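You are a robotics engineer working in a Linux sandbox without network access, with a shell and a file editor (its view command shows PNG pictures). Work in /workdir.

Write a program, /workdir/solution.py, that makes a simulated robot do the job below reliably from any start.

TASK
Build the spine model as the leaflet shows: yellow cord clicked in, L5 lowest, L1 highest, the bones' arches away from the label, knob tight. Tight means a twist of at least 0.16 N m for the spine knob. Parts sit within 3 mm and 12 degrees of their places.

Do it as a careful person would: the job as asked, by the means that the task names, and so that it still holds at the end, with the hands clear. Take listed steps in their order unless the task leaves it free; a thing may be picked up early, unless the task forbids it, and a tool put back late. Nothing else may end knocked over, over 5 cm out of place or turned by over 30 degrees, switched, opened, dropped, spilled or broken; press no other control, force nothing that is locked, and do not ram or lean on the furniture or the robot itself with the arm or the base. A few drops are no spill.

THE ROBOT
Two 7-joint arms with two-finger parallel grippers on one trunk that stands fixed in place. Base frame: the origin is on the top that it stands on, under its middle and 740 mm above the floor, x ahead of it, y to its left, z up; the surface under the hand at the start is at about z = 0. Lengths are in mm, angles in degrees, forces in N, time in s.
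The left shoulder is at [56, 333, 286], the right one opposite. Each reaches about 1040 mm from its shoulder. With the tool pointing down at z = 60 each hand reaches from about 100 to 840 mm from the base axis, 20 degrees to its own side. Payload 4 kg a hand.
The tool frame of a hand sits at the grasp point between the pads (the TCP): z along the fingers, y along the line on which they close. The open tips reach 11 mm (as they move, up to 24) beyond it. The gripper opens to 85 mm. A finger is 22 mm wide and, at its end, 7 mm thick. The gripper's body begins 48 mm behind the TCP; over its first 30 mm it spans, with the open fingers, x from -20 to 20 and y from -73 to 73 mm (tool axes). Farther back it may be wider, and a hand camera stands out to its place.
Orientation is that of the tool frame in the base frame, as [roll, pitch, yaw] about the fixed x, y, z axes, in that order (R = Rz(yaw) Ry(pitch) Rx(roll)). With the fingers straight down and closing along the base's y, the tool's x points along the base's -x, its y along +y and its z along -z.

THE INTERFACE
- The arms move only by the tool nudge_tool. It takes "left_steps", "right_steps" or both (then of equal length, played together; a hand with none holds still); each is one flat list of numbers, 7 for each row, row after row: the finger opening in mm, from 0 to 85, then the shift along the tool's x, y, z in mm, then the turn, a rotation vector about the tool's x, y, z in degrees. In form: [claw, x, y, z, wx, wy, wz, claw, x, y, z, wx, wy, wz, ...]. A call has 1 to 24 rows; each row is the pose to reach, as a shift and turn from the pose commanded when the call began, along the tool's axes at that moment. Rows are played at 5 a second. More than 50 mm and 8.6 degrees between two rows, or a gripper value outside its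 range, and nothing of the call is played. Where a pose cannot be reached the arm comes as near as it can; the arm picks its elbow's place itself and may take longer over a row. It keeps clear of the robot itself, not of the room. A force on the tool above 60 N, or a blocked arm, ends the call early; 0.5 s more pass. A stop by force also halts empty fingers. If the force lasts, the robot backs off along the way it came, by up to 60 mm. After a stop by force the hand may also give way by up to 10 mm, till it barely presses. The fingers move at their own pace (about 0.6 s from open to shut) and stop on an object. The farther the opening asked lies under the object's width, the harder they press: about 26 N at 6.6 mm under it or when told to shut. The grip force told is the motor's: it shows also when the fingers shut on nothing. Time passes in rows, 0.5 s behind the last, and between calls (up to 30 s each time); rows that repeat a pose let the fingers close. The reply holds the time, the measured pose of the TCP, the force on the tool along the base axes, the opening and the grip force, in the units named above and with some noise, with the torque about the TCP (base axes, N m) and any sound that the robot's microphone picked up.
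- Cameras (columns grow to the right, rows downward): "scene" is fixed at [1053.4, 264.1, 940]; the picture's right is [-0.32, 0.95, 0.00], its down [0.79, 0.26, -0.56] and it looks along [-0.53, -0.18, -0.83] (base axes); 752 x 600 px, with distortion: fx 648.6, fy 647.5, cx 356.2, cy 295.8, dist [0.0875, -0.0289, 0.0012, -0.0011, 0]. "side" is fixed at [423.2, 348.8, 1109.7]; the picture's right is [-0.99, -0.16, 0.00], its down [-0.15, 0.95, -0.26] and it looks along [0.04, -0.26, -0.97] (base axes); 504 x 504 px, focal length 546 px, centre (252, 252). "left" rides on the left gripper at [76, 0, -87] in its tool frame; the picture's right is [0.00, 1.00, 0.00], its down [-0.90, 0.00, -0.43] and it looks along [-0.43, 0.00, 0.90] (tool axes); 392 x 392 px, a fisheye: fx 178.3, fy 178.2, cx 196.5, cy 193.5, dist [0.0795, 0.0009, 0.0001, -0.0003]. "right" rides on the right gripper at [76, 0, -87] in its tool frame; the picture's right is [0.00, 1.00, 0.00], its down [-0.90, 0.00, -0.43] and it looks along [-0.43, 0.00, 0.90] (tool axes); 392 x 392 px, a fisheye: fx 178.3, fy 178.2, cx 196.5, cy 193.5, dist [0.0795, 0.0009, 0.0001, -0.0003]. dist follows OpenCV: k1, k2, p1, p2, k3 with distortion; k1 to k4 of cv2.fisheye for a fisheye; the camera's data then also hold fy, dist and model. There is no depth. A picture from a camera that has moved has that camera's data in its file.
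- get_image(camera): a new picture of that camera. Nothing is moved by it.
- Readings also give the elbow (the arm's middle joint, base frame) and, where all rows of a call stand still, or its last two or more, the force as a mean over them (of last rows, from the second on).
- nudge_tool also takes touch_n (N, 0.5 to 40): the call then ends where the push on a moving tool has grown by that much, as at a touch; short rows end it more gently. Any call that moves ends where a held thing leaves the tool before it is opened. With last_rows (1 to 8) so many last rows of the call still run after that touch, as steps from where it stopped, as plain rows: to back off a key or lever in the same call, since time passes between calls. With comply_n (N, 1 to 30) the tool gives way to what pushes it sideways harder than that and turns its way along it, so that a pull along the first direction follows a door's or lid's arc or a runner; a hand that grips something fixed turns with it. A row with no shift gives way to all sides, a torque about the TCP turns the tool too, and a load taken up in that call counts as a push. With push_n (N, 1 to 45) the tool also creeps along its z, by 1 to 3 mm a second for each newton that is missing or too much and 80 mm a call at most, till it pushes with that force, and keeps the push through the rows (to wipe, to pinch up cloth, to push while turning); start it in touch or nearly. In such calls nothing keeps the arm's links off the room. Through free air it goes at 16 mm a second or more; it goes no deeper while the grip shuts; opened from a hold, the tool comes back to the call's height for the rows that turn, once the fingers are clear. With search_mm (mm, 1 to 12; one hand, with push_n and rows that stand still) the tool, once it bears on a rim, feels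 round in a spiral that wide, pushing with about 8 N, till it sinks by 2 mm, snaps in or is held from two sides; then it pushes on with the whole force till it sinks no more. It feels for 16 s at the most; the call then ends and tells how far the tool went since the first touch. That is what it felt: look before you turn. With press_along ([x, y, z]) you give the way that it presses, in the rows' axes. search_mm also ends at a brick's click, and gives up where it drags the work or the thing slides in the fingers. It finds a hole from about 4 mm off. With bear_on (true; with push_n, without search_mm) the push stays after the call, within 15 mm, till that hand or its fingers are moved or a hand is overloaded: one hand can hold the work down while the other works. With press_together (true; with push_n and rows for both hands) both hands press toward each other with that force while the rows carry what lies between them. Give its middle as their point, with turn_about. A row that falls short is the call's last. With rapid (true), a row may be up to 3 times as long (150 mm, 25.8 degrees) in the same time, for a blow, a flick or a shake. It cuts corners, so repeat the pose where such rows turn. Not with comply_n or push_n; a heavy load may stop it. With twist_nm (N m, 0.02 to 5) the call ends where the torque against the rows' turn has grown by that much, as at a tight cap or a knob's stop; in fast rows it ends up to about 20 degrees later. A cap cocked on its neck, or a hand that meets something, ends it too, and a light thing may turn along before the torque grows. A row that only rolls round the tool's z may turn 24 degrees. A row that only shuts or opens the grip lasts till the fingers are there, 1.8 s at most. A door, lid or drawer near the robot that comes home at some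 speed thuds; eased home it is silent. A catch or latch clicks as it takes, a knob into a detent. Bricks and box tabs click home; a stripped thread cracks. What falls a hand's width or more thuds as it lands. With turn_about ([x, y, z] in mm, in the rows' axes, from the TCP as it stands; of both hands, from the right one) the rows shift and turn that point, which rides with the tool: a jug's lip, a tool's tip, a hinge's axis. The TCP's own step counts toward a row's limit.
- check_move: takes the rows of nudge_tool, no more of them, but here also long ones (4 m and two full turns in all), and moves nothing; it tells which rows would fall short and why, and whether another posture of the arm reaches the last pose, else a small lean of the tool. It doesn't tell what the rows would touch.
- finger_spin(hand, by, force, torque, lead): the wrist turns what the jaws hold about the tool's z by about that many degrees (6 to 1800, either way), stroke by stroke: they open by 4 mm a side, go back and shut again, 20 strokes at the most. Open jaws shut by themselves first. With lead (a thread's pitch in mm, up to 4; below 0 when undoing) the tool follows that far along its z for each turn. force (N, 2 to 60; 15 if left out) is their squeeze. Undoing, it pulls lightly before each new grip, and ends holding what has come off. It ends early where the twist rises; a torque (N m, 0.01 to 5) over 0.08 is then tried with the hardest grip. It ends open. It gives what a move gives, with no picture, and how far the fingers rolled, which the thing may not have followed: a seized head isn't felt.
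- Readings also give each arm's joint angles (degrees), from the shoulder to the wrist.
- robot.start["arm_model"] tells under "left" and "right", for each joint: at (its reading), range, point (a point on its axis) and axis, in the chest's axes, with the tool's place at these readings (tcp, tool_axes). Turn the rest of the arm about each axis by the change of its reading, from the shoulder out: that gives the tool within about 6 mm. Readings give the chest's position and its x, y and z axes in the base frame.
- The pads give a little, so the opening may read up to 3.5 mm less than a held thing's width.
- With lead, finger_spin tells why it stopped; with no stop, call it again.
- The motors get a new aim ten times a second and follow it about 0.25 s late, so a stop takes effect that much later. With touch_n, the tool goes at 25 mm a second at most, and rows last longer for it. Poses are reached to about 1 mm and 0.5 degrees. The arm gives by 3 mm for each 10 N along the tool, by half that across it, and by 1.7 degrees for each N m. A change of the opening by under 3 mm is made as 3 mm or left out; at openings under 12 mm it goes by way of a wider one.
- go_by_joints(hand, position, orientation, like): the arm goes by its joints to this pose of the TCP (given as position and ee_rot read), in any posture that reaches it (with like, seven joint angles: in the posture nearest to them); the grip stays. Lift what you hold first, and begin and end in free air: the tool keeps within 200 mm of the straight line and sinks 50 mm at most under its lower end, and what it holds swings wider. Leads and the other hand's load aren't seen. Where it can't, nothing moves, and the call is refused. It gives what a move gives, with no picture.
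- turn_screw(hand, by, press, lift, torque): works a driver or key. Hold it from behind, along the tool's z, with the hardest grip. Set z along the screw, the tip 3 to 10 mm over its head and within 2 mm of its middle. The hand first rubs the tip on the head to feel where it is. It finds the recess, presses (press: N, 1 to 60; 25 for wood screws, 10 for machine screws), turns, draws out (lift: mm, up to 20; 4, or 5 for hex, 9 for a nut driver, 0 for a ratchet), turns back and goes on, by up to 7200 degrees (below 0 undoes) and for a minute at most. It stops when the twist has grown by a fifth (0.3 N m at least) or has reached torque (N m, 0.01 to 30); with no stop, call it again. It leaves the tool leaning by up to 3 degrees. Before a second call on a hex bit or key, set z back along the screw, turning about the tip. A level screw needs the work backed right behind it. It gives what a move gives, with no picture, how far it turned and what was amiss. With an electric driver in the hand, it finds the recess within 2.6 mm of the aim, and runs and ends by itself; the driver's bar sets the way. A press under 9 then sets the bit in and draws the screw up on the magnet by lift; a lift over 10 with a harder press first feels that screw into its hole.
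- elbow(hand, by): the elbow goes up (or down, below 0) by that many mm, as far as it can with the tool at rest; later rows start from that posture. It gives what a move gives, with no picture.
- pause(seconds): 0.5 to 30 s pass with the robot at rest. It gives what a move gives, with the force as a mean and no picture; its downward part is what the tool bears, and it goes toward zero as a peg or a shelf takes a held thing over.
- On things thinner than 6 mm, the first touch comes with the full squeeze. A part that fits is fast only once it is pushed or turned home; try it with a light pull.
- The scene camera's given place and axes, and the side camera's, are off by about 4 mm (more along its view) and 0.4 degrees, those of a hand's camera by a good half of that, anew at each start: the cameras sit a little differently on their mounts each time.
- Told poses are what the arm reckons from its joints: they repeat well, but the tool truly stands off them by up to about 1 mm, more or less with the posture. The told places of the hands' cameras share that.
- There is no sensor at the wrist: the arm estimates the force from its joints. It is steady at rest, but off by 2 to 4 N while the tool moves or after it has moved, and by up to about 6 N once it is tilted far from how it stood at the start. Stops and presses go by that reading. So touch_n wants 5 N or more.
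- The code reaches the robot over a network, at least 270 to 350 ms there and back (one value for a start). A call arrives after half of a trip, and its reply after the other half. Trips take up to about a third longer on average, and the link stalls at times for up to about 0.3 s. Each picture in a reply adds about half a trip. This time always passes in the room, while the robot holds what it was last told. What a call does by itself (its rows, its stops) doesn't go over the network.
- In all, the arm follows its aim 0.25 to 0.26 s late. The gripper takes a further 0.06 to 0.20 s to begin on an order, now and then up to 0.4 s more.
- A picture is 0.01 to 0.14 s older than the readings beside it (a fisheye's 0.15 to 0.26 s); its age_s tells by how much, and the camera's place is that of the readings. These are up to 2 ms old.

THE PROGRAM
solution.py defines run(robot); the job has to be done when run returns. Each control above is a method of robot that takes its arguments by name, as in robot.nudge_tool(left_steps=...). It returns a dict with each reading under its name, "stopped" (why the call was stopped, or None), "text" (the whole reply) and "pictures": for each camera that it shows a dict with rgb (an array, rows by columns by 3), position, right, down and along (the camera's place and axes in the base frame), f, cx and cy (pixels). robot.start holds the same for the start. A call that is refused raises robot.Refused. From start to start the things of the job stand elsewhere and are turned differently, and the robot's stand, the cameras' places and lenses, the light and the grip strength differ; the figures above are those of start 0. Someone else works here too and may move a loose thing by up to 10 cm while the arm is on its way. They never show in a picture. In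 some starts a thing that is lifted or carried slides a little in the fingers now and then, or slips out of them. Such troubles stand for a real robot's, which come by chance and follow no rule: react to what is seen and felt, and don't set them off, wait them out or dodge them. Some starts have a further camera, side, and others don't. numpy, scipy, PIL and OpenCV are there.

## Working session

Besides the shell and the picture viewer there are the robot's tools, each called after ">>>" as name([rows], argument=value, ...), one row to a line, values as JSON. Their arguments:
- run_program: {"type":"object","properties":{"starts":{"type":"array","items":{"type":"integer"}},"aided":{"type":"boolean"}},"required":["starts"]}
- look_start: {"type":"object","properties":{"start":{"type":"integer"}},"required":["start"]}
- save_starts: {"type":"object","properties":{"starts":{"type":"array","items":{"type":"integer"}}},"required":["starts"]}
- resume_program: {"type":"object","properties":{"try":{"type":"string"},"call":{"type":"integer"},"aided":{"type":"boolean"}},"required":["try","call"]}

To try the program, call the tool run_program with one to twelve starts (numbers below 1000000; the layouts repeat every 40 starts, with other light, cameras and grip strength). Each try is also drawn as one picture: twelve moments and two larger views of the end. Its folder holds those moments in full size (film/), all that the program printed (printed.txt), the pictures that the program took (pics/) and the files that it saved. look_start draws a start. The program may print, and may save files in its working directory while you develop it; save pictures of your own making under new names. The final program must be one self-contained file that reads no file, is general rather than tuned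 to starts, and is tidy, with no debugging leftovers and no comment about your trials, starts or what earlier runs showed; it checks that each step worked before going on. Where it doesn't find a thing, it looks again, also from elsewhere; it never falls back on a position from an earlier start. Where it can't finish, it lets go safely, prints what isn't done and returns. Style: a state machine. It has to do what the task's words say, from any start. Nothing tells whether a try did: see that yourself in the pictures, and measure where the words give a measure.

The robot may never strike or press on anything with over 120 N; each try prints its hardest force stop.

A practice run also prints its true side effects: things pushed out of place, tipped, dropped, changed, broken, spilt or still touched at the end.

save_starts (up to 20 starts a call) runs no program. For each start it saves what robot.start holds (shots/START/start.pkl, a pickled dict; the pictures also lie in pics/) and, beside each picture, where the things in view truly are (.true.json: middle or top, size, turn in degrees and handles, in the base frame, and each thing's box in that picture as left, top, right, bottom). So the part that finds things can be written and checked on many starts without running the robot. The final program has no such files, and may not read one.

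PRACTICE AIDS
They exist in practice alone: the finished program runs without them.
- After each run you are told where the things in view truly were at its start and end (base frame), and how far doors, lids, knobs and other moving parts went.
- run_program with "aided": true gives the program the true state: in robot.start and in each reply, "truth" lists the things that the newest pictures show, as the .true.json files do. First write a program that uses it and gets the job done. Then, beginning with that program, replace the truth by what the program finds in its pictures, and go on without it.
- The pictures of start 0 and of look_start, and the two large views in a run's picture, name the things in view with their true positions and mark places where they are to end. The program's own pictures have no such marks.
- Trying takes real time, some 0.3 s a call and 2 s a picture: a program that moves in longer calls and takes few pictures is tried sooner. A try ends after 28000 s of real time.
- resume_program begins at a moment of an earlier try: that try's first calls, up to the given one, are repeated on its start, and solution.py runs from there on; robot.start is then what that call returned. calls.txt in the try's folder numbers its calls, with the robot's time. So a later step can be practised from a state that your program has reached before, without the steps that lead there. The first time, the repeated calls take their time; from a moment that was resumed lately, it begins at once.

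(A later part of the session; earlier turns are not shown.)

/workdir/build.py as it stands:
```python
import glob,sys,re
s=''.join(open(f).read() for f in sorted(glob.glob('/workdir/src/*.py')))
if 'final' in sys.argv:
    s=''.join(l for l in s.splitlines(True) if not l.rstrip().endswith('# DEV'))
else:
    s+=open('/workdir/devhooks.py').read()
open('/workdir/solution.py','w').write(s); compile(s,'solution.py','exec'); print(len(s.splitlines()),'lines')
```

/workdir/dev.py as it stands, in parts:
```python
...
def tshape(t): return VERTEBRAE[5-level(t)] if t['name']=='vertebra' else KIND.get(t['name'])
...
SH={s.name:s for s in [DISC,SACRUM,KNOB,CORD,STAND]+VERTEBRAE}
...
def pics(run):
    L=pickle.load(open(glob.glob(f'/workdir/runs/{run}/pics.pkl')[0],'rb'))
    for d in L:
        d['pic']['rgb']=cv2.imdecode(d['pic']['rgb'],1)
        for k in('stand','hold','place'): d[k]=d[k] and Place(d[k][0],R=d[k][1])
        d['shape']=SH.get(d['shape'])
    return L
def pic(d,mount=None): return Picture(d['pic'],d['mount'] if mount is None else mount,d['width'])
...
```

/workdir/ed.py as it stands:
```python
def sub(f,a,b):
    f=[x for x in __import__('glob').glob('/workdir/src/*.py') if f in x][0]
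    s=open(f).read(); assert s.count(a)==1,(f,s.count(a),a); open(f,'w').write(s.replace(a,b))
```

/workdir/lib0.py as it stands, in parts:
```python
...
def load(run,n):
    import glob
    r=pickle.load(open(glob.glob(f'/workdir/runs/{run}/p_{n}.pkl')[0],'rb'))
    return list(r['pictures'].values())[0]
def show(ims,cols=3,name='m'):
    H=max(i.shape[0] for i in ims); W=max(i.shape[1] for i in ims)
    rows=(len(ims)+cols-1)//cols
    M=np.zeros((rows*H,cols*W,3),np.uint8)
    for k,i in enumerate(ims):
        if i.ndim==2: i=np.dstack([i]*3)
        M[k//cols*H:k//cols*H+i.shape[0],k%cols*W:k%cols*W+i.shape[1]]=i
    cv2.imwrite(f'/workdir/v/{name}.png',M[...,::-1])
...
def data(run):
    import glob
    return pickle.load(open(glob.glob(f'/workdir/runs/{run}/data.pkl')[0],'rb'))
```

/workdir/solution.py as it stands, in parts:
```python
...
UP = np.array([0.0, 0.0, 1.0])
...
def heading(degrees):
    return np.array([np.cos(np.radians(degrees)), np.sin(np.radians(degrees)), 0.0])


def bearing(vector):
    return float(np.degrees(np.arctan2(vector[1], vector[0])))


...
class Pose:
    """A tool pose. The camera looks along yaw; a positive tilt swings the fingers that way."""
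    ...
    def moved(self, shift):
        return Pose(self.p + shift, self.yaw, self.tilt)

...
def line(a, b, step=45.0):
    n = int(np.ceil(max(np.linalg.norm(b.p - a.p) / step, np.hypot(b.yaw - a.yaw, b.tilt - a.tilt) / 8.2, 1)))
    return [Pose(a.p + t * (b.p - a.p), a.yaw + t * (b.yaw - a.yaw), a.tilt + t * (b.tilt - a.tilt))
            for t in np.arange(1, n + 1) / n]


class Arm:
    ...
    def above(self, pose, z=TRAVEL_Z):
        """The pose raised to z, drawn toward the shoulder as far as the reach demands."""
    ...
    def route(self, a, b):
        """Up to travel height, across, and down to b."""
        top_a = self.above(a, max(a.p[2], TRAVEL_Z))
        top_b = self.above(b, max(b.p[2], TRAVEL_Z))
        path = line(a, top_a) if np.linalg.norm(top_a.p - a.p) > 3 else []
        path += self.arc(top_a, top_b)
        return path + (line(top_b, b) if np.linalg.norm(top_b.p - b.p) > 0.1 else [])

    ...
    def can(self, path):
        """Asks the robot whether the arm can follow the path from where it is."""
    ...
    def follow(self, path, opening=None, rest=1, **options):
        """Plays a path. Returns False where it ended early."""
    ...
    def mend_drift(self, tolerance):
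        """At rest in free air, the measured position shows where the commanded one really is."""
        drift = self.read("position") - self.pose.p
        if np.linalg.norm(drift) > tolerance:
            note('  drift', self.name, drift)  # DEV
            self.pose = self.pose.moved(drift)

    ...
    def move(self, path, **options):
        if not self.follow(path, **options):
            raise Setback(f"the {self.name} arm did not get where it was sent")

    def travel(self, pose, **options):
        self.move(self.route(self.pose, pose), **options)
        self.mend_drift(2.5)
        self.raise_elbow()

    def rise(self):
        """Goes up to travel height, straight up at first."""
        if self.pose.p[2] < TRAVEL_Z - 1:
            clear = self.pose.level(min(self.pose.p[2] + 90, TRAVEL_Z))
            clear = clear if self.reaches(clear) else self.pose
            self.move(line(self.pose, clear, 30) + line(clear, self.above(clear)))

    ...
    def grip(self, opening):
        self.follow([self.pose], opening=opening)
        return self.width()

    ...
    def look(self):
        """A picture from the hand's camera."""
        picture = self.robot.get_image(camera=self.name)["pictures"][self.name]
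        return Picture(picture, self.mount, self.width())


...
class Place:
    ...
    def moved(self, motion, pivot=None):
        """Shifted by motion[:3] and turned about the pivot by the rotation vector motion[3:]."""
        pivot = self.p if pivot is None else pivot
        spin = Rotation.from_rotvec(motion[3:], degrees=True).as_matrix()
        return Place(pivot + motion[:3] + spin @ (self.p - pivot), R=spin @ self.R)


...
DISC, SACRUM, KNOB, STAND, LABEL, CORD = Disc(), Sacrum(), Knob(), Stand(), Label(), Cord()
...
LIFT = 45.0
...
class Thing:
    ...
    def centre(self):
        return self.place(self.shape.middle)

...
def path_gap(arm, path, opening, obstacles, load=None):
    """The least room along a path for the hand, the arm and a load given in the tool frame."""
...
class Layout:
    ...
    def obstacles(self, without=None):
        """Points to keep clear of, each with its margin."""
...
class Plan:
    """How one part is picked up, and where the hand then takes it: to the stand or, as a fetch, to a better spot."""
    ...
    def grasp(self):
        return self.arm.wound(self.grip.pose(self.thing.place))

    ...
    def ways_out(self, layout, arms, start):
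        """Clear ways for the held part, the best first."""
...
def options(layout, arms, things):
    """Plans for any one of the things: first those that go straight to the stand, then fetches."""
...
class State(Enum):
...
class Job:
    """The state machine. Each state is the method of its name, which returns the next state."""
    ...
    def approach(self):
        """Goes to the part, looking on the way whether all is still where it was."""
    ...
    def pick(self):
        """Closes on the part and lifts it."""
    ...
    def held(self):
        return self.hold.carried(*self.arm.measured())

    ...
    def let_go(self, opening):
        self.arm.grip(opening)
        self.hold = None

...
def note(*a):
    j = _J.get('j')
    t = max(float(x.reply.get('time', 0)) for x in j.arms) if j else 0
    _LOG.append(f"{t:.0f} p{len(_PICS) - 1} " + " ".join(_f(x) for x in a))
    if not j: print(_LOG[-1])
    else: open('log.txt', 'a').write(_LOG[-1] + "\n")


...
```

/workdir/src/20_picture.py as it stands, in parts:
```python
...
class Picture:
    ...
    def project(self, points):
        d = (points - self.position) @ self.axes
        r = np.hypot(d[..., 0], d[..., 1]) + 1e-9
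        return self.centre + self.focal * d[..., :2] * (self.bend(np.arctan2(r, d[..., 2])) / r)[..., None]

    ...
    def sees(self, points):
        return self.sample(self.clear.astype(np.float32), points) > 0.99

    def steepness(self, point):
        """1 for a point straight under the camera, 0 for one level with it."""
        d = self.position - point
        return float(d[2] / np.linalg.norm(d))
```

```bash
cd /workdir; for s in 45 48 51 54 55 57 58 59 60 61 62 63; do echo == $s $(tail -1 runs/023_start$s/log.txt); grep -E "SLIP|SETBACK|short|search|MOVED" runs/023_start$s/log.txt | cut -c1-260 | head -14; done
```

```text
== 45 1134 p95 real 1667.7
122 p13 MOVED disc [234.3 -173.6 0.00]
456 p46   short left [598.4 162.6 67.4] 21.3 0.00 [612.7 161.1 66.8] [5.20 52.3 -22.8 74.9 21.3 57.0 45.3] [390.0 306.1 545.0] 0, 0.0, 1.0]]
456 p46 SLIP disc [612.7 161.3 44.6] 0.00
456 p46 SETBACK carry the disc has slipped from the fingers
676 p67   cannot 30 left hand would fall short: row 24 (row 24: joint 4 at its end (1 is at the shoulder); short by 7.0 mm and 0.0 degrees; another posture of the arm reaches the last pose)
== 48 1047 p94 real 1622.1
673 p72   short right [421.7 28.8 277.4] 134.0 0.00 [302.8 66.6 125.2] [40.0 36.1 -28.5 97.5 21.4 51.8 27.5] [252.2 -177.0 627.1] 0, 0.0, 1.0]]
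673 p72 SLIP disc [302.7 67.4 103.8] 0.00
673 p72 SETBACK carry the disc has slipped from the fingers
721 p79 SETBACK pick the hand met something at the disc
848 p93 search [-1.83 1.69 235.9] [-0.60 -0.50 1.50]
== 51 1276 p161 real 1726.1
458 p46 SETBACK pick the hand met something at the L4
513 p53   short left [586.0 213.8 70.5] 199.7 0.00 [587.2 216.1 70.3] [11.9 45.1 -1.00 85.1 1.80 49.5 -21.5] [353.0 274.2 583.0] 0, 0.0, 1.0]]
513 p53 SLIP L4 [586.0 216.2 44.8] 11.2
513 p53 SETBACK pick the L4 has slipped from the fingers
596 p65   short left [342.4 14.4 67.4] 145.6 0.00 [342.5 14.4 67.2] [23.9 40.7 -36.1 108.6 35.1 42.2 2.10] [310.9 226.1 607.0] 0, 0.0, 1.0]]
596 p65 SLIP disc [342.6 14.4 44.2] 32.7
596 p65 SETBACK pick the disc has slipped from the fingers
970 p103 SETBACK tighten the knob does not get tight
980 p106 SETBACK check the knob is not in its place
1018 p112 MOVED knob [309.2 384.0 0.00]
1052 p119 SETBACK approach the knob is not where it was
1088 p126 SETBACK approach the knob is not where it was
1126 p133 SETBACK approach the knob is not where it was
1162 p140 SETBACK approach the knob is not where it was
== 54 934 p80 real 1376.4
656 p72   cannot 20 right hand would fall short: row 2, 3, 4, 5, 6, 7, 8, 9, 10, 11, 12, 13, 14, 15, 16, 17, 18, 19, 20 (row 2: joint 1 at its end (1 is at the shoulder); short by 2.0 mm and 4.0 degrees; another posture of the arm reaches the last pose)
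656 p72   cannot 18 right hand would fall short: row 3, 4, 5, 6, 7, 8, 9, 10, 11, 12, 13, 14, 15, 16, 17, 18 (row 3: joint 1 at its end (1 is at the shoulder); short by 2.0 mm and 4.0 degrees; another posture of the arm reaches the last pose)
== 55 1252 p118 real 1741.4
135 p14 SETBACK approach the sacrum is not where it was
565 p57   short left [437.1 21.2 277.4] 305.6 0.00 [442.9 163.2 66.9] [36.9 34.9 19.3 111.3 -18.6 36.6 -46.4] [258.0 188.9 630.1] 0, 0.0, 1.0]]
565 p57 SLIP disc [443.1 163.3 44.9] 5.70
565 p57 SETBACK carry the disc has slipped from the fingers
602 p64 SETBACK approach the disc is not where it was
685 p75   short left [610.1 127.7 71.0] 283.2 0.00 [610.2 127.3 71.8] [40.1 54.8 40.3 74.6 -36.3 63.2 -78.9] [329.1 113.0 525.1] 0, 0.0, 1.0]]
685 p75 SLIP L3 [610.3 127.2 45.6] 31.5
685 p75 SETBACK pick the L3 has slipped from the fingers
810 p90   short left [565.0 16.3 71.5] 244.0 0.00 [571.1 -34.8 71.9] [40.2 55.7 10.8 61.6 -9.80 63.5 89.3] [328.9 109.0 522.1] 0, 0.0, 1.0]]
810 p90 SLIP L2 [570.9 -35.2 44.9] 0.00
810 p90 SETBACK carry the L2 has slipped from the fingers
== 57 1012 p87 real 1557.8
194 p22 SETBACK approach the disc is not where it was
613 p69   cannot 14 right hand would fall short: row 11, 12, 13, 14 (row 11: the arm would meet the other arm; short by 37.0 mm and 0.0 degrees; another posture of the arm reaches the last pose)
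814 p86 search [-0.50 -0.03 236.7] [-0.70 -3.10 5.20]
== 58 916 p75 real 1402.8
== 59 965 p87 real 1441.0
236 p26 SETBACK approach the L5 is not where it was
== 60 989 p88 real 1435.6
194 p22 SETBACK approach the disc is not where it was
== 61 950 p80 real 1487.9
752 p79 search [-0.97 -1.08 235.9] [-0.60 0.60 1.00]
== 62 963 p80 real 1522.8
767 p79 search [0.22 0.58 234.9] [-3.60 0.50 9.70]
== 63 917 p80 real 1386.8
715 p79 search [-0.02 -1.19 235.8] [-0.10 0.70 -0.40]
```

```bash
cd /workdir; for d in runs/021_start* runs/023_start*; do grep -B3 -E "SETBACK.*slipped" $d/log.txt | grep -E " grip |reply|SETBACK" | sed "s|^|$(basename $d) |" | cut -c1-200; done; echo; for d in runs/021_start* runs/023_start*; do grep " held " $d/log.txt | tr -d '[]' | awk -v d=$(basename $d) '{x=$6;z=$8;t=$10; if (x*x>9 || z*z>12 || t*t>30) print d,$0}'; done
```

```text
021_start26 261 p28 grip L5 54.7 [0.42 -0.50 -0.38]
021_start26 263 p28   reply pick [724.7 227.9 70.2] 0.00 (stopped in row 4 (left hand): the held thing left the tool; the commanded pose is now the measured one)
021_start26 263 p28 SETBACK pick the L5 has slipped from the fingers
021_start3 224 p26 grip L5 54.9 [-0.52 -0.57 0.02]
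021_start3 228 p26   reply carry [627.9 102.1 70.0] 0.00 (stopped in row 7 (left hand): the held thing left the tool; the commanded pose is now the measured one)
021_start3 228 p26 SETBACK carry the L5 has slipped from the fingers
021_start32 279 p31 grip disc 48.8 [0.00 0.52 0.32]
021_start32 284 p31   reply carry [327.8 56.7 106.4] 0.00 (stopped in row 16 (left hand): the held thing left the tool; the commanded pose is now the measured one)
021_start32 284 p31 SETBACK carry the disc has slipped from the fingers
021_start32 718 p82 grip disc 48.8 [-0.00 -0.46 0.32]
021_start32 721 p82   reply carry [251.4 120.8 67.2] 14.5 (stopped in row 6 (left hand): the held thing left the tool; the commanded pose is now the measured one)
021_start32 721 p82 SETBACK carry the disc has slipped from the fingers
021_start9 826 p68 grip disc 48.8 [-0.49 1.23 0.22]
021_start9 832 p68   reply carry [310.3 82.5 67.8] 22.8 (stopped in row 14 (right hand): the held thing left the tool; the commanded pose is now the measured one)
021_start9 832 p68 SETBACK carry the disc has slipped from the fingers
021_start9 889 p75 grip disc 48.8 [0.16 -0.53 0.51]
021_start9 892 p75   reply carry [295.3 -140.1 69.6] 0.00 (stopped in row 5 (left hand): the held thing left the tool; the commanded pose is now the measured one)
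021_start9 892 p75 SETBACK carry the disc has slipped from the fingers
021_start9 1200 p107 grip L1 44.0 [-0.14 0.47 0.83]
021_start9 1204 p107   reply carry [534.4 76.7 73.0] 21.6 (stopped in row 8 (right hand): the held thing left the tool; the commanded pose is now the measured one)
021_start9 1204 p107 SETBACK carry the L1 has slipped from the fingers
023_start45 456 p46   reply carry [612.7 161.1 66.8] 0.00 (stopped in row 12 (left hand): the held thing left the tool; the commanded pose is now the measured one)
023_start45 456 p46 SETBACK carry the disc has slipped from the fingers
023_start48 673 p72   reply carry [302.8 66.6 125.2] 0.00 (stopped in row 8 (right hand): the held thing left the tool; the commanded pose is now the measured one)
023_start48 673 p72 SETBACK carry the disc has slipped from the fingers
023_start51 513 p53   reply pick [587.2 216.1 70.3] 11.2 (stopped in row 4 (left hand): the held thing left the tool; the commanded pose is now the measured one)
023_start51 513 p53 SETBACK pick the L4 has slipped from the fingers
023_start51 596 p65   reply pick [342.5 14.4 67.2] 32.7 (stopped in row 4 (left hand): the held thing left the tool; the commanded pose is now the measured one)
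023_start51 596 p65 SETBACK pick the disc has slipped from the fingers
023_start55 565 p57   reply carry [442.9 163.2 66.9] 5.70 (stopped in row 7 (left hand): the held thing left the tool; the commanded pose is now the measured one)
023_start55 565 p57 SETBACK carry the disc has slipped from the fingers
023_start55 685 p75   reply pick [610.2 127.3 71.8] 31.5 (stopped in row 5 (left hand): the held thing left the tool; the commanded pose is now the measured one)
023_start55 685 p75 SETBACK pick the L3 has slipped from the fingers
023_start55 810 p90   reply carry [571.1 -34.8 71.9] 0.00 (stopped in row 6 (left hand): the held thing left the tool; the commanded pose is now the measured one)
023_start55 810 p90 SETBACK carry the L2 has slipped from the fingers

021_start26 263 p28   reply pick 724.7 227.9 70.2 0.00 (stopped in row 4 (left hand): the held thing left the tool; the commanded pose is now the measured one)
021_start3 228 p26   reply carry 627.9 102.1 70.0 0.00 (stopped in row 7 (left hand): the held thing left the tool; the commanded pose is now the measured one)
021_start32 284 p31   reply carry 327.8 56.7 106.4 0.00 (stopped in row 16 (left hand): the held thing left the tool; the commanded pose is now the measured one)
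021_start32 721 p82   reply carry 251.4 120.8 67.2 14.5 (stopped in row 6 (left hand): the held thing left the tool; the commanded pose is now the measured one)
021_start9 135 p15 held sacrum 0.62 -3.92 -1.29 -0.09 0.08 -3.62 -1.29
021_start9 832 p68   reply carry 310.3 82.5 67.8 22.8 (stopped in row 14 (right hand): the held thing left the tool; the commanded pose is now the measured one)
021_start9 892 p75   reply carry 295.3 -140.1 69.6 0.00 (stopped in row 5 (left hand): the held thing left the tool; the commanded pose is now the measured one)
021_start9 1204 p107   reply carry 534.4 76.7 73.0 21.6 (stopped in row 8 (right hand): the held thing left the tool; the commanded pose is now the measured one)
023_start45 307 p33 held L5 1.00 0.91 0.37 0.13 0.03 6.30 1.68
023_start45 456 p46   reply carry 612.7 161.1 66.8 0.00 (stopped in row 12 (left hand): the held thing left the tool; the commanded pose is now the measured one)
023_start48 278 p31 held disc 0.92 0.40 0.15 -0.24 0.05 6.57 -0.98
023_start48 347 p39 held disc 1.00 0.30 -0.16 -0.67 0.03 5.49 -1.37
023_start48 440 p49 held disc 0.88 0.22 -0.14 -0.15 0.06 6.00 -0.75
023_start48 673 p72   reply carry 302.8 66.6 125.2 0.00 (stopped in row 8 (right hand): the held thing left the tool; the commanded pose is now the measured one)
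023_start48 775 p87 held disc 0.66 -1.92 0.18 4.28 0.04 2.36 -0.67
023_start48 782 p88 held disc 0.71 -5.85 0.02 4.95 -0.03 -5.79 0.22
023_start48 789 p89 held disc 0.80 0.78 0.11 4.71 0.07 4.45 -2.88
023_start48 848 p93   reply thread 422.9 28.2 261.8 28.9 (stopped in row 3 (left hand): it sank and bears again, or is held from two sides; the commanded pose is now the measured one)
023_start51 513 p53   reply pick 587.2 216.1 70.3 11.2 (stopped in row 4 (left hand): the held thing left the tool; the commanded pose is now the measured one)
023_start51 596 p65   reply pick 342.5 14.4 67.2 32.7 (stopped in row 4 (left hand): the held thing left the tool; the commanded pose is now the measured one)
023_start51 944 p103 held knob 0.83 -3.69 0.48 0.00 -0.00 0.00 0.64
023_start55 258 p26 held cord 1.00 -4.80 0.67 -0.06 -0.23 -1.67 -0.00
023_start55 565 p57   reply carry 442.9 163.2 66.9 5.70 (stopped in row 7 (left hand): the held thing left the tool; the commanded pose is now the measured one)
023_start55 685 p75   reply pick 610.2 127.3 71.8 31.5 (stopped in row 5 (left hand): the held thing left the tool; the commanded pose is now the measured one)
023_start55 810 p90   reply carry 571.1 -34.8 71.9 0.00 (stopped in row 6 (left hand): the held thing left the tool; the commanded pose is now the measured one)
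023_start55 904 p103 held disc 0.74 -4.81 -0.25 2.70 -0.02 1.77 1.05
023_start58 126 p15 held sacrum 0.90 0.49 0.88 -5.77 -0.43 -1.44 1.31
023_start58 572 p60 held disc 0.73 1.41 0.21 -1.92 -0.07 6.22 0.37
023_start60 593 p70 held disc 0.77 2.95 -0.06 -3.67 -0.00 5.53 1.06
023_start60 599 p71 held disc 0.85 -3.01 -0.18 -0.63 0.04 -3.17 0.95
023_start61 752 p79   reply thread 424.4 12.0 263.0 29.3 (stopped in row 3 (right hand): it sank and bears again, or is held from two sides; the commanded pose is now the measured one)
023_start63 509 p57 held disc 0.79 -5.60 -0.21 6.28 -0.00 -2.04 -0.45
023_start63 715 p79   reply thread 443.8 -47.0 264.4 30.0 (stopped in row 3 (right hand): it sank and bears again, or is held from two sides; the commanded pose is now the measured one)
```

```bash
cd /workdir; sed -n '/^6[0-9][0-9] p70/,/^800 /p' runs/023_start48/log.txt | grep -v " stand " | cut -c1-250 | head -50; echo; grep -B8 -A22 "met something" runs/023_start51/log.txt | grep -v " stand " | cut -c1-250
```

```text
646 p70 seated L1 0.77 0.30
652 p70   drift left [-1.65 -0.39 2.60]
652 p70 plan disc right  [0.00 0.00 5.00] 90.0 0.00 [82.4 136.2 22.4] 208.2 [421.7 28.8 277.4] 134.0 4 17
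663 p72 near disc [0.16 1.55 0.00] 6.86 0.96
668 p72 grip disc 48.9 [0.29 -0.96 -0.98]
673 p72   short right [421.7 28.8 277.4] 134.0 0.00 [302.8 66.6 125.2] [40.0 36.1 -28.5 97.5 21.4 51.8 27.5] [252.2 -177.0 627.1] 0, 0.0, 1.0]]
stopped in row 8 (right hand): the held thing left the tool; the commanded pose is now the measured one
673 p72   reply carry [302.8 66.6 125.2] 0.00 (stopped in row 8 (right hand): the held thing left the tool; the commanded pose is now the measured one)
673 p72 SLIP disc [302.7 67.4 103.8] 0.00
673 p72 SETBACK carry the disc has slipped from the fingers
692 p74   drift left [2.50 1.00 -0.70]
698 p77 survey 5 [422.2 29.0 0.00] -178.8 leaflet 0.90 [632.0 -188.0 0.00] -174.0 ((disc [293.2 68.9]) (knob [166.0 -138.8]))
698 p77 plan disc left  [0.00 0.00 5.00] 90.0 0.00 [293.2 68.9 22.4] 143.9 [422.2 29.0 277.4] 310.9 23 30
718 p79 near disc [-0.53 1.13 0.00] 1.33 0.98
721 p79 SETBACK pick the hand met something at the disc
742 p84 survey 5 [421.9 29.2 0.00] -178.4 leaflet 0.90 [632.0 -188.0 0.00] -174.0 ((disc [292.5 70.0]) (knob [165.0 -138.2]))
755 p84   drift left [-3.45 -1.29 0.10]
755 p84 plan disc right  [0.00 0.00 5.00] 270.0 0.00 [292.5 70.0 22.4] 138.9 [421.9 29.2 277.4] 133.1 4 12
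764 p86 near disc [0.20 -0.15 0.00] -4.39 0.95
770 p86 grip disc 48.9 [0.38 -0.06 -0.28]
775 p87 held disc 0.66 [-1.92 0.18 4.28] [0.04 2.36 -0.67]
780 p87 stud disc (0 0) [-0.00 0.08 243.8] [-0.10 -0.10 0.10]
782 p88 held disc 0.71 [-5.85 0.02 4.95] [-0.03 -5.79 0.22]
787 p88 stud disc (0 0) [0.19 0.38 237.4] [-1.10 -1.40 1.20]
789 p89 held disc 0.80 [0.78 0.11 4.71] [0.07 4.45 -2.88]
794 p89 stud disc (0 1) [-0.17 0.60 231.3] [-0.30 -0.50 -0.20]
796 p89 rod (0 0 0) [0.32 0.70 223.9] 221.5 [-1.50 -1.10 5.30]
798 p89 rod (0 0 4) [0.70 0.73 224.0] 221.5 [-1.90 -1.10 4.50]
801 p89 rod (0 0 -4) [0.78 -0.03 221.6] 221.5 [0.00 -1.40 -0.10]
805 p90 seated disc 1.00 
815 p90 plan knob left  [0.00 0.00 9.00] 40.0 0.00 [165.0 -138.2 27.7] 117.4 [421.3 28.6 282.7] 180.0 5 22
824 p90   drift left [5.27 -0.65 3.50]
827 p92 near knob [0.36 0.37 0.00] 0.00 0.93
832 p92 grip knob 29.1 [-1.09 -0.73 0.53]
839 p93 held knob 0.82 [-2.56 0.59 0.00] [-0.00 0.00 5.02]
841 p93   drift left [-1.09 1.25 -2.02]
844 p93 stud knob (0 0) [-0.15 0.10 239.7] [-0.90 2.00 2.50]
848 p93   reply thread [422.9 28.2 261.8] 28.9 (stopped in row 3 (left hand): it sank and bears again, or is held from two sides; the commanded pose is now the measured one)
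848 p93 search [-1.83 1.69 235.9] [-0.60 -0.50 1.50]
912 p93 spin 930.0  [422.6 29.7 259.3] [-0.20 0.04 -0.13]
984 p93 spin 900.0  [422.3 29.0 256.5] [-0.28 0.05 -0.17]
1023 p93 spin 322.0 the twist at the wrist rose to the torque asked for [421.7 29.4 255.4] [-0.28 -0.02 -0.31]
1035 p93 spin 2.00 the twist at the wrist rose to the torque asked for [421.6 29.2 254.9] [-0.50 0.00 -0.25]
1038 p94 seated knob 1.00 
1047 p94 real 1622.1

420 p42 grip disc 48.8 [0.97 2.10 -0.68]
427 p43 held disc 1.00 [-2.22 0.31 0.57] [-0.02 2.49 0.78]
432 p43 stud disc (0 0) [0.16 -0.28 231.9] [-1.30 1.70 0.20]
436 p43 rod (0 0 0) [0.33 0.31 176.5] 176.3 [-3.40 -1.30 1.10]
441 p44 seated disc 0.92 
441 p44 plan L4 left  [0.00 0.00 14.0] 90.0 0.00 [585.5 215.7 25.5] 20.2 [443.2 163.3 280.5] 252.3 4 40
454 p46 near L4 [1.83 -1.89 0.00] -0.20 1.00
458 p46 SETBACK pick the hand met something at the L4
470 p47   drift left [1.20 -1.90 -3.80]
473 p48   drift left [-0.80 1.70 2.20]
479 p51 survey 5 [443.2 163.6 0.00] 139.0 leaflet 0.90 [684.0 -160.0 0.00] 172.0 ((disc [342.7 14.5]) (disc [306.7 -99.9]) (L3 [519.7 -5.98]) (disc [174.0 70.2]) (L1 [814.9 -44.4]) (disc [181.8 217.6]) (L2 [683.2 -38.3]) (L4 [609.6 216.7]) (knob [119
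479 p51 plan L4 left  [0.00 0.00 14.0] 270.0 0.00 [584.8 213.2 25.5] 200.6 [443.2 163.6 280.5] 72.5 4 27
502 p51   drift left [-0.93 0.68 2.90]
505 p53 near L4 [1.21 0.53 0.00] -0.75 1.00
511 p53 grip L4 52.5 [0.86 2.55 0.03]
513 p53   short left [586.0 213.8 70.5] 199.7 0.00 [587.2 216.1 70.3] [11.9 45.1 -1.00 85.1 1.80 49.5 -21.5] [353.0 274.2 583.0] 0, 0.0, 1.0]]
stopped in row 4 (left hand): the held thing left the tool; the commanded pose is now the measured one
513 p53   reply pick [587.2 216.1 70.3] 11.2 (stopped in row 4 (left hand): the held thing left the tool; the commanded pose is now the measured one)
513 p53 SLIP L4 [586.0 216.2 44.8] 11.2
513 p53 SETBACK pick the L4 has slipped from the fingers
532 p58 survey 5 [443.5 163.8 0.00] 138.7 leaflet 0.90 [684.0 -160.0 0.00] 172.0 ((disc [307.3 -100.0]) (disc [343.0 13.5]) (L2 [684.0 -37.7]) (L3 [519.4 -6.79]) (disc [174.3 70.4]) (L1 [815.3 -43.6]) (L4 [598.2 211.6]) (disc [182.0 217.5]) (knob [11
532 p58 plan L4 left  [0.00 0.00 14.0] 270.0 0.00 [574.3 204.2 25.5] 210.9 [443.5 163.8 280.5] 72.2 4 29
549 p60 near L4 [1.07 -0.16 0.00] -0.36 1.00
555 p60 grip L4 52.5 [0.11 0.45 0.13]
565 p61 held L4 0.79 [1.17 -0.17 -0.41] [0.02 0.83 -0.82]
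```

```bash
cd /workdir
cat > /tmp/a.py <<'EOF'
from ed import sub
sub('job', """        arm.move(line(arm.pose, hover))
        picture = arm.look()
""", """        arm.move(line(arm.pose, hover))
        arm.mend_drift(0.8)
        picture = arm.look()
""")
EOF
python - < /tmp/a.py
cat > /workdir/droptest.py <<'EOF'

import random
_DROPS = []
def _drops(self):
    rnd = random.Random(int(self.layout.stand.p[0] * 10))
    layout = self.layout
    things = list(layout.loose); rnd.shuffle(things)
    discs = [t for t in things if t.shape is DISC]
    things = [t for t in things if t not in discs[3:]]
    for thing in things:
        try:
            self.arm.rise()
            for plan in options(layout, self.arms[:1], [thing]):
                way_in = plan.way_in(layout)
                if way_in and plan.arm.can(way_in):
                    plan.way_out = next((w for w in plan.ways_out(layout, self.arms, plan.grasp.moved(LIFT * UP)) if plan.arm.can(way_in + w)), None)
                    if plan.way_out: break
            else:
                continue
            self.plan = plan; arm = self.arm
            self.reviewed = True
            if self.approach() is not State.PICK and self.approach() is not State.PICK: continue
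            self.pick()
            path = line(arm.pose, plan.way_out[1]) + plan.way_out[2:]
            k = rnd.randrange(len(path))
            if k > 12:
                n = k - 12
                while n > 0:
                    m = min(n, 24); arm.follow(path[:m], rest=0); path = path[m:]; k -= m; n -= m
            part = (path + [path[-1]] * 2)[:k + 2]
            rows = np.array(arm.rows(part)['left_steps']).reshape(-1, 7)
            rows[k:, 0] = min(plan.grip.width + 10, 85)
            arm.reply = self.robot.nudge_tool(left_steps=rows.ravel().tolist())
            arm.pose, arm.R = part[-1], part[-1].R; arm.opening = rows[-1, 0]
            spot = self.held().p; z = part[k].p[2] - plan.grasp.p[2]; self.hold = None
            arm.rise()
            first = len(_PICS); truths = []
            for roll in (60, 180, 300):
                yaw = bearing(spot - arm.shoulder) + roll
                pose = arm.above(Pose(spot - 75 * heading(yaw), yaw))
                way = arm.route(arm.pose, pose)
                if path_gap(arm, way, 85, layout.obstacles()) > 0 and arm.can(way):
                    arm.travel(pose, opening=85)
                    r = self.robot.get_image(camera='left'); truths.append(r.get('truth')); arm.look()
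            _DROPS.append(dict(shape=thing.shape.name, spot=spot, z=z, pics=list(range(first, len(_PICS))), truth=truths, was=thing.centre()))
            note('DROP', thing.shape.name, spot, z)
            layout.loose.remove(thing)
            _pk.dump(_DROPS, open('drops.pkl', 'wb'))
        except (Setback, self.robot.Refused) as e:
            note('SETBACK', e)
            if self.hold is not None: self.let_go(70)
    return State.FINISH
_choose = Job.choose
def _choose2(self):
    if self.arm.calibrated: return _drops(self)
    self.arms, keep = self.arms[:1], self.arms
    self.plan = Plan(self.arm, self.layout.loose[0], None, 0)
    return State.CALIBRATE
Job.choose = _choose2
EOF
python build.py; cat droptest.py >> solution.py
```

```text
1672 lines
```

>>> run_program(starts=[54,58,61,62,63,57], aided=true)

```text
start 54: the program ran to its end; ended at 520 s after 295 calls; force stops 0; side effects: none; picture: runs/024_start54/film.png
truly, at the start (base frame, mm): spine stand middle [418.0, 12.0, 121.0], turned 177.0 degrees; sacrum middle [305.0, -123.0, 18.0], turned -124.0 degrees; spinal disc middle [224.0, 203.0, 5.0], turned 52.0 degrees; vertebra middle [492.0, 278.0, 15.0], turned 1.0 degrees; spinal disc middle [391.0, 215.0, 5.0], turned 148.0 degrees; vertebra middle [716.0, 74.0, 15.0], turned 179.0 degrees; spinal disc middle [220.0, -162.0, 5.0], turned 86.0 degrees; vertebra middle [562.0, 117.0, 15.0], turned 161.0 degrees; spinal disc middle [418.0, -192.0, 5.0], turned -155.0 degrees; vertebra middle [609.0, -44.0, 15.0], turned 153.0 degrees; spinal disc middle [392.0, 110.0, 5.0], turned 1.0 degrees; vertebra middle [755.0, -53.0, 15.0], turned -54.0 degrees; spinal disc middle [104.0, 5.0, 5.0], turned 108.0 degrees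; yellow nerve cord middle [244.0, 51.0, 96.0], turned -83.0 degrees; spine knob middle [313.0, 153.0, 8.0], turned 136.0 degrees; cord block middle [244.0, 51.0, 16.0], turned -173.0 degrees
truly, at the end (base frame, mm): spine stand middle [418.0, 12.0, 121.0], turned 177.0 degrees; sacrum middle [471.0, -81.0, 18.0], turned -50.0 degrees; spinal disc middle [223.0, 203.0, 5.0], turned 43.0 degrees; vertebra middle [453.0, 92.0, 19.0], turned -144.0 degrees; spinal disc middle [391.0, 215.0, 5.0], turned 148.0 degrees; vertebra middle [703.0, 78.0, 15.0], turned -170.0 degrees; spinal disc middle [220.0, -162.0, 5.0], turned 86.0 degrees; vertebra middle [546.0, 94.0, 15.0], turned 175.0 degrees; spinal disc middle [408.0, -197.0, 5.0], turned -148.0 degrees; vertebra middle [591.0, -51.0, 15.0], turned 149.0 degrees; spinal disc middle [388.0, 112.0, 5.0], turned 6.0 degrees; vertebra middle [631.0, 25.0, 15.0], turned 17.0 degrees; spinal disc middle [106.0, 4.0, 5.0], turned 106.0 degrees; yellow nerve cord middle [335.0, 124.0, 4.0], turned -39.0 degrees; spine knob middle [454.0, 182.0, 8.0], turned 26.0 degrees; muscle stimulator middle [245.0, -790.0, 37.0], turned 0.0 degrees
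Not done: sacrum, cord, disc, L5, disc, L4, disc, L3, disc, L2, disc, L1, disc, knob.

start 58: the program ran to its end; ended at 479 s after 268 calls; force stops 0; side effects: none; picture: runs/024_start58/film.png
truly, at the start (base frame, mm): spine stand middle [455.0, 10.0, 121.0], turned -161.0 degrees; sacrum middle [469.0, 237.0, 18.0], turned -95.0 degrees; spinal disc middle [288.0, -26.0, 5.0], turned 139.0 degrees; vertebra middle [859.0, 241.0, 15.0], turned -81.0 degrees; spinal disc middle [170.0, 53.0, 5.0], turned -71.0 degrees; vertebra middle [800.0, -5.0, 15.0], turned -8.0 degrees; spinal disc middle [261.0, 174.0, 5.0], turned -39.0 degrees; vertebra middle [636.0, 218.0, 15.0], turned 12.0 degrees; spinal disc middle [580.0, 95.0, 5.0], turned -146.0 degrees; vertebra middle [612.0, -59.0, 15.0], turned -54.0 degrees; spinal disc middle [402.0, 197.0, 5.0], turned 83.0 degrees; vertebra middle [946.0, 10.0, 15.0], turned 56.0 degrees; spinal disc middle [254.0, 75.0, 5.0], turned 167.0 degrees; yellow nerve cord middle [253.0, -113.0, 96.0], turned -99.0 degrees; spine knob middle [334.0, -139.0, 8.0], turned 4.0 degrees; cord block middle [253.0, -113.0, 16.0], turned 171.0 degrees
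truly, at the end (base frame, mm): spine stand middle [455.0, 10.0, 121.0], turned -161.0 degrees; sacrum middle [537.0, 293.0, 18.0], turned -98.0 degrees; spinal disc middle [323.0, -18.0, 5.0], turned 173.0 degrees; vertebra middle [793.0, 265.0, 15.0], turned -81.0 degrees; spinal disc middle [170.0, 53.0, 5.0], turned -71.0 degrees; vertebra middle [803.0, -7.0, 15.0], turned -8.0 degrees; spinal disc middle [489.0, 43.0, 25.0], turned -160.0 degrees; vertebra middle [597.0, 174.0, 15.0], turned 63.0 degrees; spinal disc middle [580.0, 95.0, 5.0], turned -146.0 degrees; vertebra middle [593.0, -46.0, 15.0], turned -4.0 degrees; spinal disc middle [423.0, 130.0, 5.0], turned -147.0 degrees; vertebra middle [907.0, 78.0, 15.0], turned 49.0 degrees; spinal disc middle [254.0, 75.0, 5.0], turned 167.0 degrees; yellow nerve cord middle [472.0, 8.0, 24.0], turned -62.0 degrees; spine knob middle [418.0, -236.0, 8.0], turned -169.0 degrees; muscle stimulator middle [295.0, -790.0, 37.0], turned 0.0 degrees
Not done: sacrum, cord, disc, L5, disc, L4, disc, L3, disc, L2, disc, L1, disc, knob.

start 61: the program ran to its end; ended at 523 s after 299 calls; force stops 0; side effects: none; picture: runs/024_start61/film.png
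truly, at the start (base frame, mm): spine stand middle [425.0, 12.0, 121.0], turned -159.0 degrees; sacrum middle [253.0, 44.0, 18.0], turned 46.0 degrees; spinal disc middle [394.0, 180.0, 5.0], turned -80.0 degrees; vertebra middle [705.0, 147.0, 15.0], turned -119.0 degrees; spinal disc middle [311.0, 218.0, 5.0], turned 176.0 degrees; vertebra middle [736.0, -71.0, 15.0], turned -141.0 degrees; spinal disc middle [228.0, 285.0, 5.0], turned -145.0 degrees; vertebra middle [497.0, 180.0, 15.0], turned 2.0 degrees; spinal disc middle [349.0, -233.0, 5.0], turned -41.0 degrees; vertebra middle [574.0, -121.0, 15.0], turned -164.0 degrees; spinal disc middle [464.0, -120.0, 5.0], turned -10.0 degrees; vertebra middle [878.0, 27.0, 15.0], turned -62.0 degrees; spinal disc middle [284.0, -60.0, 5.0], turned -69.0 degrees; yellow nerve cord middle [149.0, -34.0, 96.0], turned -93.0 degrees; spine knob middle [342.0, 312.0, 8.0], turned 161.0 degrees; leaflet middle [623.0, -296.0, 133.0], turned 179.0 degrees
truly, at the end (base frame, mm): spine stand middle [425.0, 12.0, 121.0], turned -159.0 degrees; sacrum middle [258.0, 42.0, 18.0], turned 58.0 degrees; spinal disc middle [394.0, 180.0, 5.0], turned -80.0 degrees; vertebra middle [739.0, 79.0, 15.0], turned 55.0 degrees; spinal disc middle [341.0, 174.0, 5.0], turned -87.0 degrees; vertebra middle [662.0, -39.0, 15.0], turned -144.0 degrees; spinal disc middle [385.0, 269.0, 5.0], turned -140.0 degrees; vertebra middle [470.0, 161.0, 15.0], turned 67.0 degrees; spinal disc middle [349.0, -233.0, 5.0], turned -41.0 degrees; vertebra middle [536.0, -87.0, 15.0], turned -151.0 degrees; spinal disc middle [463.0, -121.0, 5.0], turned -11.0 degrees; vertebra middle [817.0, 38.0, 15.0], turned -52.0 degrees; spinal disc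 middle [300.0, -48.0, 5.0], turned -33.0 degrees; yellow nerve cord middle [473.0, -99.0, 4.0], turned -123.0 degrees; spine knob middle [357.0, 289.0, 8.0], turned -170.0 degrees; muscle stimulator middle [245.0, -790.0, 37.0], turned 0.0 degrees
Not done: sacrum, cord, disc, L5, disc, L4, disc, L3, disc, L2, disc, L1, disc, knob.

start 62: the program ran to its end; ended at 515 s after 284 calls; force stops 0; side effects: none; picture: runs/024_start62/film.png
truly, at the start (base frame, mm): spine stand middle [434.0, -3.0, 121.0], turned 162.0 degrees; sacrum middle [397.0, -178.0, 18.0], turned -116.0 degrees; spinal disc middle [440.0, 135.0, 5.0], turned -52.0 degrees; vertebra middle [755.0, 103.0, 15.0], turned -162.0 degrees; spinal disc middle [181.0, -211.0, 5.0], turned 57.0 degrees; vertebra middle [689.0, -107.0, 15.0], turned -91.0 degrees; spinal disc middle [152.0, 46.0, 5.0], turned 59.0 degrees; vertebra middle [608.0, 87.0, 15.0], turned 175.0 degrees; spinal disc middle [284.0, -63.0, 5.0], turned 179.0 degrees; vertebra middle [582.0, -76.0, 15.0], turned 178.0 degrees; spinal disc middle [423.0, 238.0, 5.0], turned 43.0 degrees; vertebra middle [933.0, 34.0, 15.0], turned -47.0 degrees; spinal disc middle [284.0, -116.0, 5.0], turned -178.0 degrees; yellow nerve cord middle [287.0, 28.0, 96.0], turned -61.0 degrees; spine knob middle [337.0, 141.0, 8.0], turned -108.0 degrees; cord block middle [287.0, 28.0, 16.0], turned -151.0 degrees
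truly, at the end (base frame, mm): spine stand middle [434.0, -3.0, 121.0], turned 162.0 degrees; sacrum middle [467.0, -109.0, 18.0], turned 51.0 degrees; spinal disc middle [440.0, 135.0, 5.0], turned -52.0 degrees; vertebra middle [724.0, 136.0, 15.0], turned -143.0 degrees; spinal disc middle [191.0, -204.0, 5.0], turned 62.0 degrees; vertebra middle [691.0, -105.0, 15.0], turned -89.0 degrees; spinal disc middle [368.0, -117.0, 5.0], turned 130.0 degrees; vertebra middle [534.0, 35.0, 15.0], turned 174.0 degrees; spinal disc middle [284.0, -63.0, 5.0], turned 179.0 degrees; vertebra middle [651.0, -155.0, 42.0], turned 112.0 degrees; spinal disc middle [426.0, 234.0, 5.0], turned 49.0 degrees; vertebra middle [822.0, 117.0, 15.0], turned -63.0 degrees; spinal disc middle [284.0, -116.0, 5.0], turned -178.0 degrees; yellow nerve cord middle [395.0, -114.0, 4.0], turned -166.0 degrees; spine knob middle [370.0, 134.0, 8.0], turned -52.0 degrees; muscle stimulator middle [245.0, -790.0, 37.0], turned 0.0 degrees
Not done: sacrum, cord, disc, L5, disc, L4, disc, L3, disc, L2, disc, L1, disc, knob.

start 63: the program ran to its end; ended at 488 s after 278 calls; force stops 0; side effects: spine cord is still touched; picture: runs/024_start63/film.png
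truly, at the start (base frame, mm): spine stand middle [444.0, -47.0, 121.0], turned 91.0 degrees; sacrum middle [80.0, -168.0, 18.0], turned 176.0 degrees; spinal disc middle [283.0, 169.0, 5.0], turned -89.0 degrees; vertebra middle [782.0, 149.0, 15.0], turned 24.0 degrees; spinal disc middle [227.0, 81.0, 5.0], turned 42.0 degrees; vertebra middle [604.0, 22.0, 15.0], turned -173.0 degrees; spinal disc middle [129.0, 91.0, 5.0], turned -174.0 degrees; vertebra middle [464.0, 144.0, 15.0], turned -83.0 degrees; spinal disc middle [382.0, 59.0, 5.0], turned -178.0 degrees; vertebra middle [605.0, -93.0, 15.0], turned 73.0 degrees; spinal disc middle [235.0, 269.0, 5.0], turned -179.0 degrees; vertebra middle [875.0, -10.0, 15.0], turned 9.0 degrees; spinal disc middle [225.0, -159.0, 5.0], turned -42.0 degrees; yellow nerve cord middle [210.0, -59.0, 96.0], turned -100.0 degrees; spine knob middle [129.0, 4.0, 8.0], turned -104.0 degrees; leaflet middle [633.0, -286.0, 133.0], turned 177.0 degrees
truly, at the end (base frame, mm): spine stand middle [444.0, -47.0, 121.0], turned 91.0 degrees; sacrum middle [68.0, -118.0, 18.0], turned 177.0 degrees; spinal disc middle [304.0, 32.0, 5.0], turned 4.0 degrees; vertebra middle [695.0, 174.0, 15.0], turned 13.0 degrees; spinal disc middle [227.0, 81.0, 5.0], turned 42.0 degrees; vertebra middle [543.0, 14.0, 15.0], turned 98.0 degrees; spinal disc middle [129.0, 91.0, 5.0], turned -174.0 degrees; vertebra middle [441.0, 66.0, 15.0], turned 100.0 degrees; spinal disc middle [360.0, 234.0, 5.0], turned 77.0 degrees; vertebra middle [652.0, -134.0, 15.0], turned 153.0 degrees; spinal disc middle [318.0, 228.0, 5.0], turned 172.0 degrees; vertebra middle [632.0, 136.0, 32.0], turned -62.0 degrees; spinal disc middle [225.0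, -159.0, 5.0], turned -42.0 degrees; yellow nerve cord middle [131.0, -23.0, 42.0], turned -86.0 degrees; spine knob middle [203.0, -5.0, 8.0], turned 177.0 degrees; muscle stimulator middle [245.0, -790.0, 37.0], turned 0.0 degrees
Not done: sacrum, cord, disc, L5, disc, L4, disc, L3, disc, L2, disc, L1, disc, knob.

start 57: the program ran to its end; ended at 514 s after 296 calls; force stops 0; side effects: none; picture: runs/024_start57/film.png
truly, at the start (base frame, mm): spine stand middle [394.0, 31.0, 121.0], turned -179.0 degrees; sacrum middle [365.0, -240.0, 18.0], turned -144.0 degrees; spinal disc middle [451.0, -138.0, 5.0], turned 49.0 degrees; vertebra middle [702.0, 53.0, 15.0], turned -44.0 degrees; spinal disc middle [116.0, 205.0, 5.0], turned 162.0 degrees; vertebra middle [722.0, -100.0, 15.0], turned 109.0 degrees; spinal disc middle [217.0, 78.0, 5.0], turned 2.0 degrees; vertebra middle [448.0, 198.0, 15.0], turned 9.0 degrees; spinal disc middle [569.0, 7.0, 5.0], turned 43.0 degrees; vertebra middle [574.0, 151.0, 15.0], turned 4.0 degrees; spinal disc middle [384.0, -118.0, 5.0], turned -81.0 degrees; vertebra middle [782.0, 193.0, 15.0], turned 20.0 degrees; spinal disc middle [138.0, 20.0, 5.0], turned -41.0 degrees; yellow nerve cord middle [264.0, -114.0, 96.0], turned -75.0 degrees; spine knob middle [105.0, -119.0, 8.0], turned 45.0 degrees; cord block middle [264.0, -114.0, 16.0], turned -165.0 degrees
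truly, at the end (base frame, mm): spine stand middle [394.0, 31.0, 121.0], turned -179.0 degrees; sacrum middle [377.0, -56.0, 22.0], turned 177.0 degrees; spinal disc middle [452.0, -138.0, 5.0], turned 49.0 degrees; vertebra middle [705.0, 63.0, 15.0], turned -42.0 degrees; spinal disc middle [116.0, 205.0, 5.0], turned 162.0 degrees; vertebra middle [551.0, -63.0, 15.0], turned 80.0 degrees; spinal disc middle [217.0, 78.0, 5.0], turned 2.0 degrees; vertebra middle [417.0, 163.0, 15.0], turned 91.0 degrees; spinal disc middle [563.0, 8.0, 5.0], turned 61.0 degrees; vertebra middle [546.0, 147.0, 15.0], turned 35.0 degrees; spinal disc middle [385.0, -120.0, 5.0], turned -81.0 degrees; vertebra middle [708.0, 205.0, 15.0], turned 39.0 degrees; spinal disc middle [207.0, 17.0, 5.0], turned -29.0 degrees; yellow nerve cord middle [424.0, -60.0, 4.0], turned -60.0 degrees; spine knob middle [267.0, -40.0, 8.0], turned 153.0 degrees; muscle stimulator middle [245.0, -790.0, 37.0], turned 0.0 degrees
Not done: sacrum, cord, disc, L5, disc, L4, disc, L3, disc, L2, disc, L1, disc, knob.
```

```bash
cd /workdir; cat > /tmp/a.py <<'EOF'
from dev import *
ims=[]
for s in (54,58,61,62,63,57):
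    L=pics(f'024_start{s}'); D=pickle.load(open(f'runs/024_start{s}/drops.pkl','rb'))
    for d in D:
        if d['shape'] in('disc','cord') or not d['pics']: continue
        ts=[t for tr in d['truth'] for t in (tr or []) if tshape(t) is SH[d['shape']]] if False else []
        for tr in d['truth']:
            for t in tr or []:
                try:
                    if tshape(t) is SH[d['shape']]: ts.append(t)
                except KeyError: pass
        if not ts: print('none',s,d['shape']); continue
        c=np.array(ts[-1]['centre'],float)
        Ps=[pic(L[i]) for i in d['pics']]
        P=max(Ps,key=lambda P:P.sees(c[None]).mean()+P.steepness(c))
        u,v=P.project(c).astype(int)
        im=np.pad(np.ascontiguousarray(P.data['rgb']),((40,40),(40,40),(0,0)))[v+8:v+72,u+8:u+72]
        im=cv2.resize(im,None,fx=3,fy=3,interpolation=cv2.INTER_CUBIC)
        cv2.putText(im,f"{s} {d['shape']} h{d['z']:.0f} z{c[2]:.0f}",(2,14),0,0.5,(255,0,0),1)
        ims.append(im)
print(ts[-1])
show(ims,8)
EOF
python - < /tmp/a.py
```

```text
{'name': 'vertebra', 'centre': [546.0, 147.0, 15.0], 'size': [82.0, 85.0, 30.0], 'yaw': 35.0, 'tilt': 0, 'foot_top_z': [0.0, 30.0]}
```

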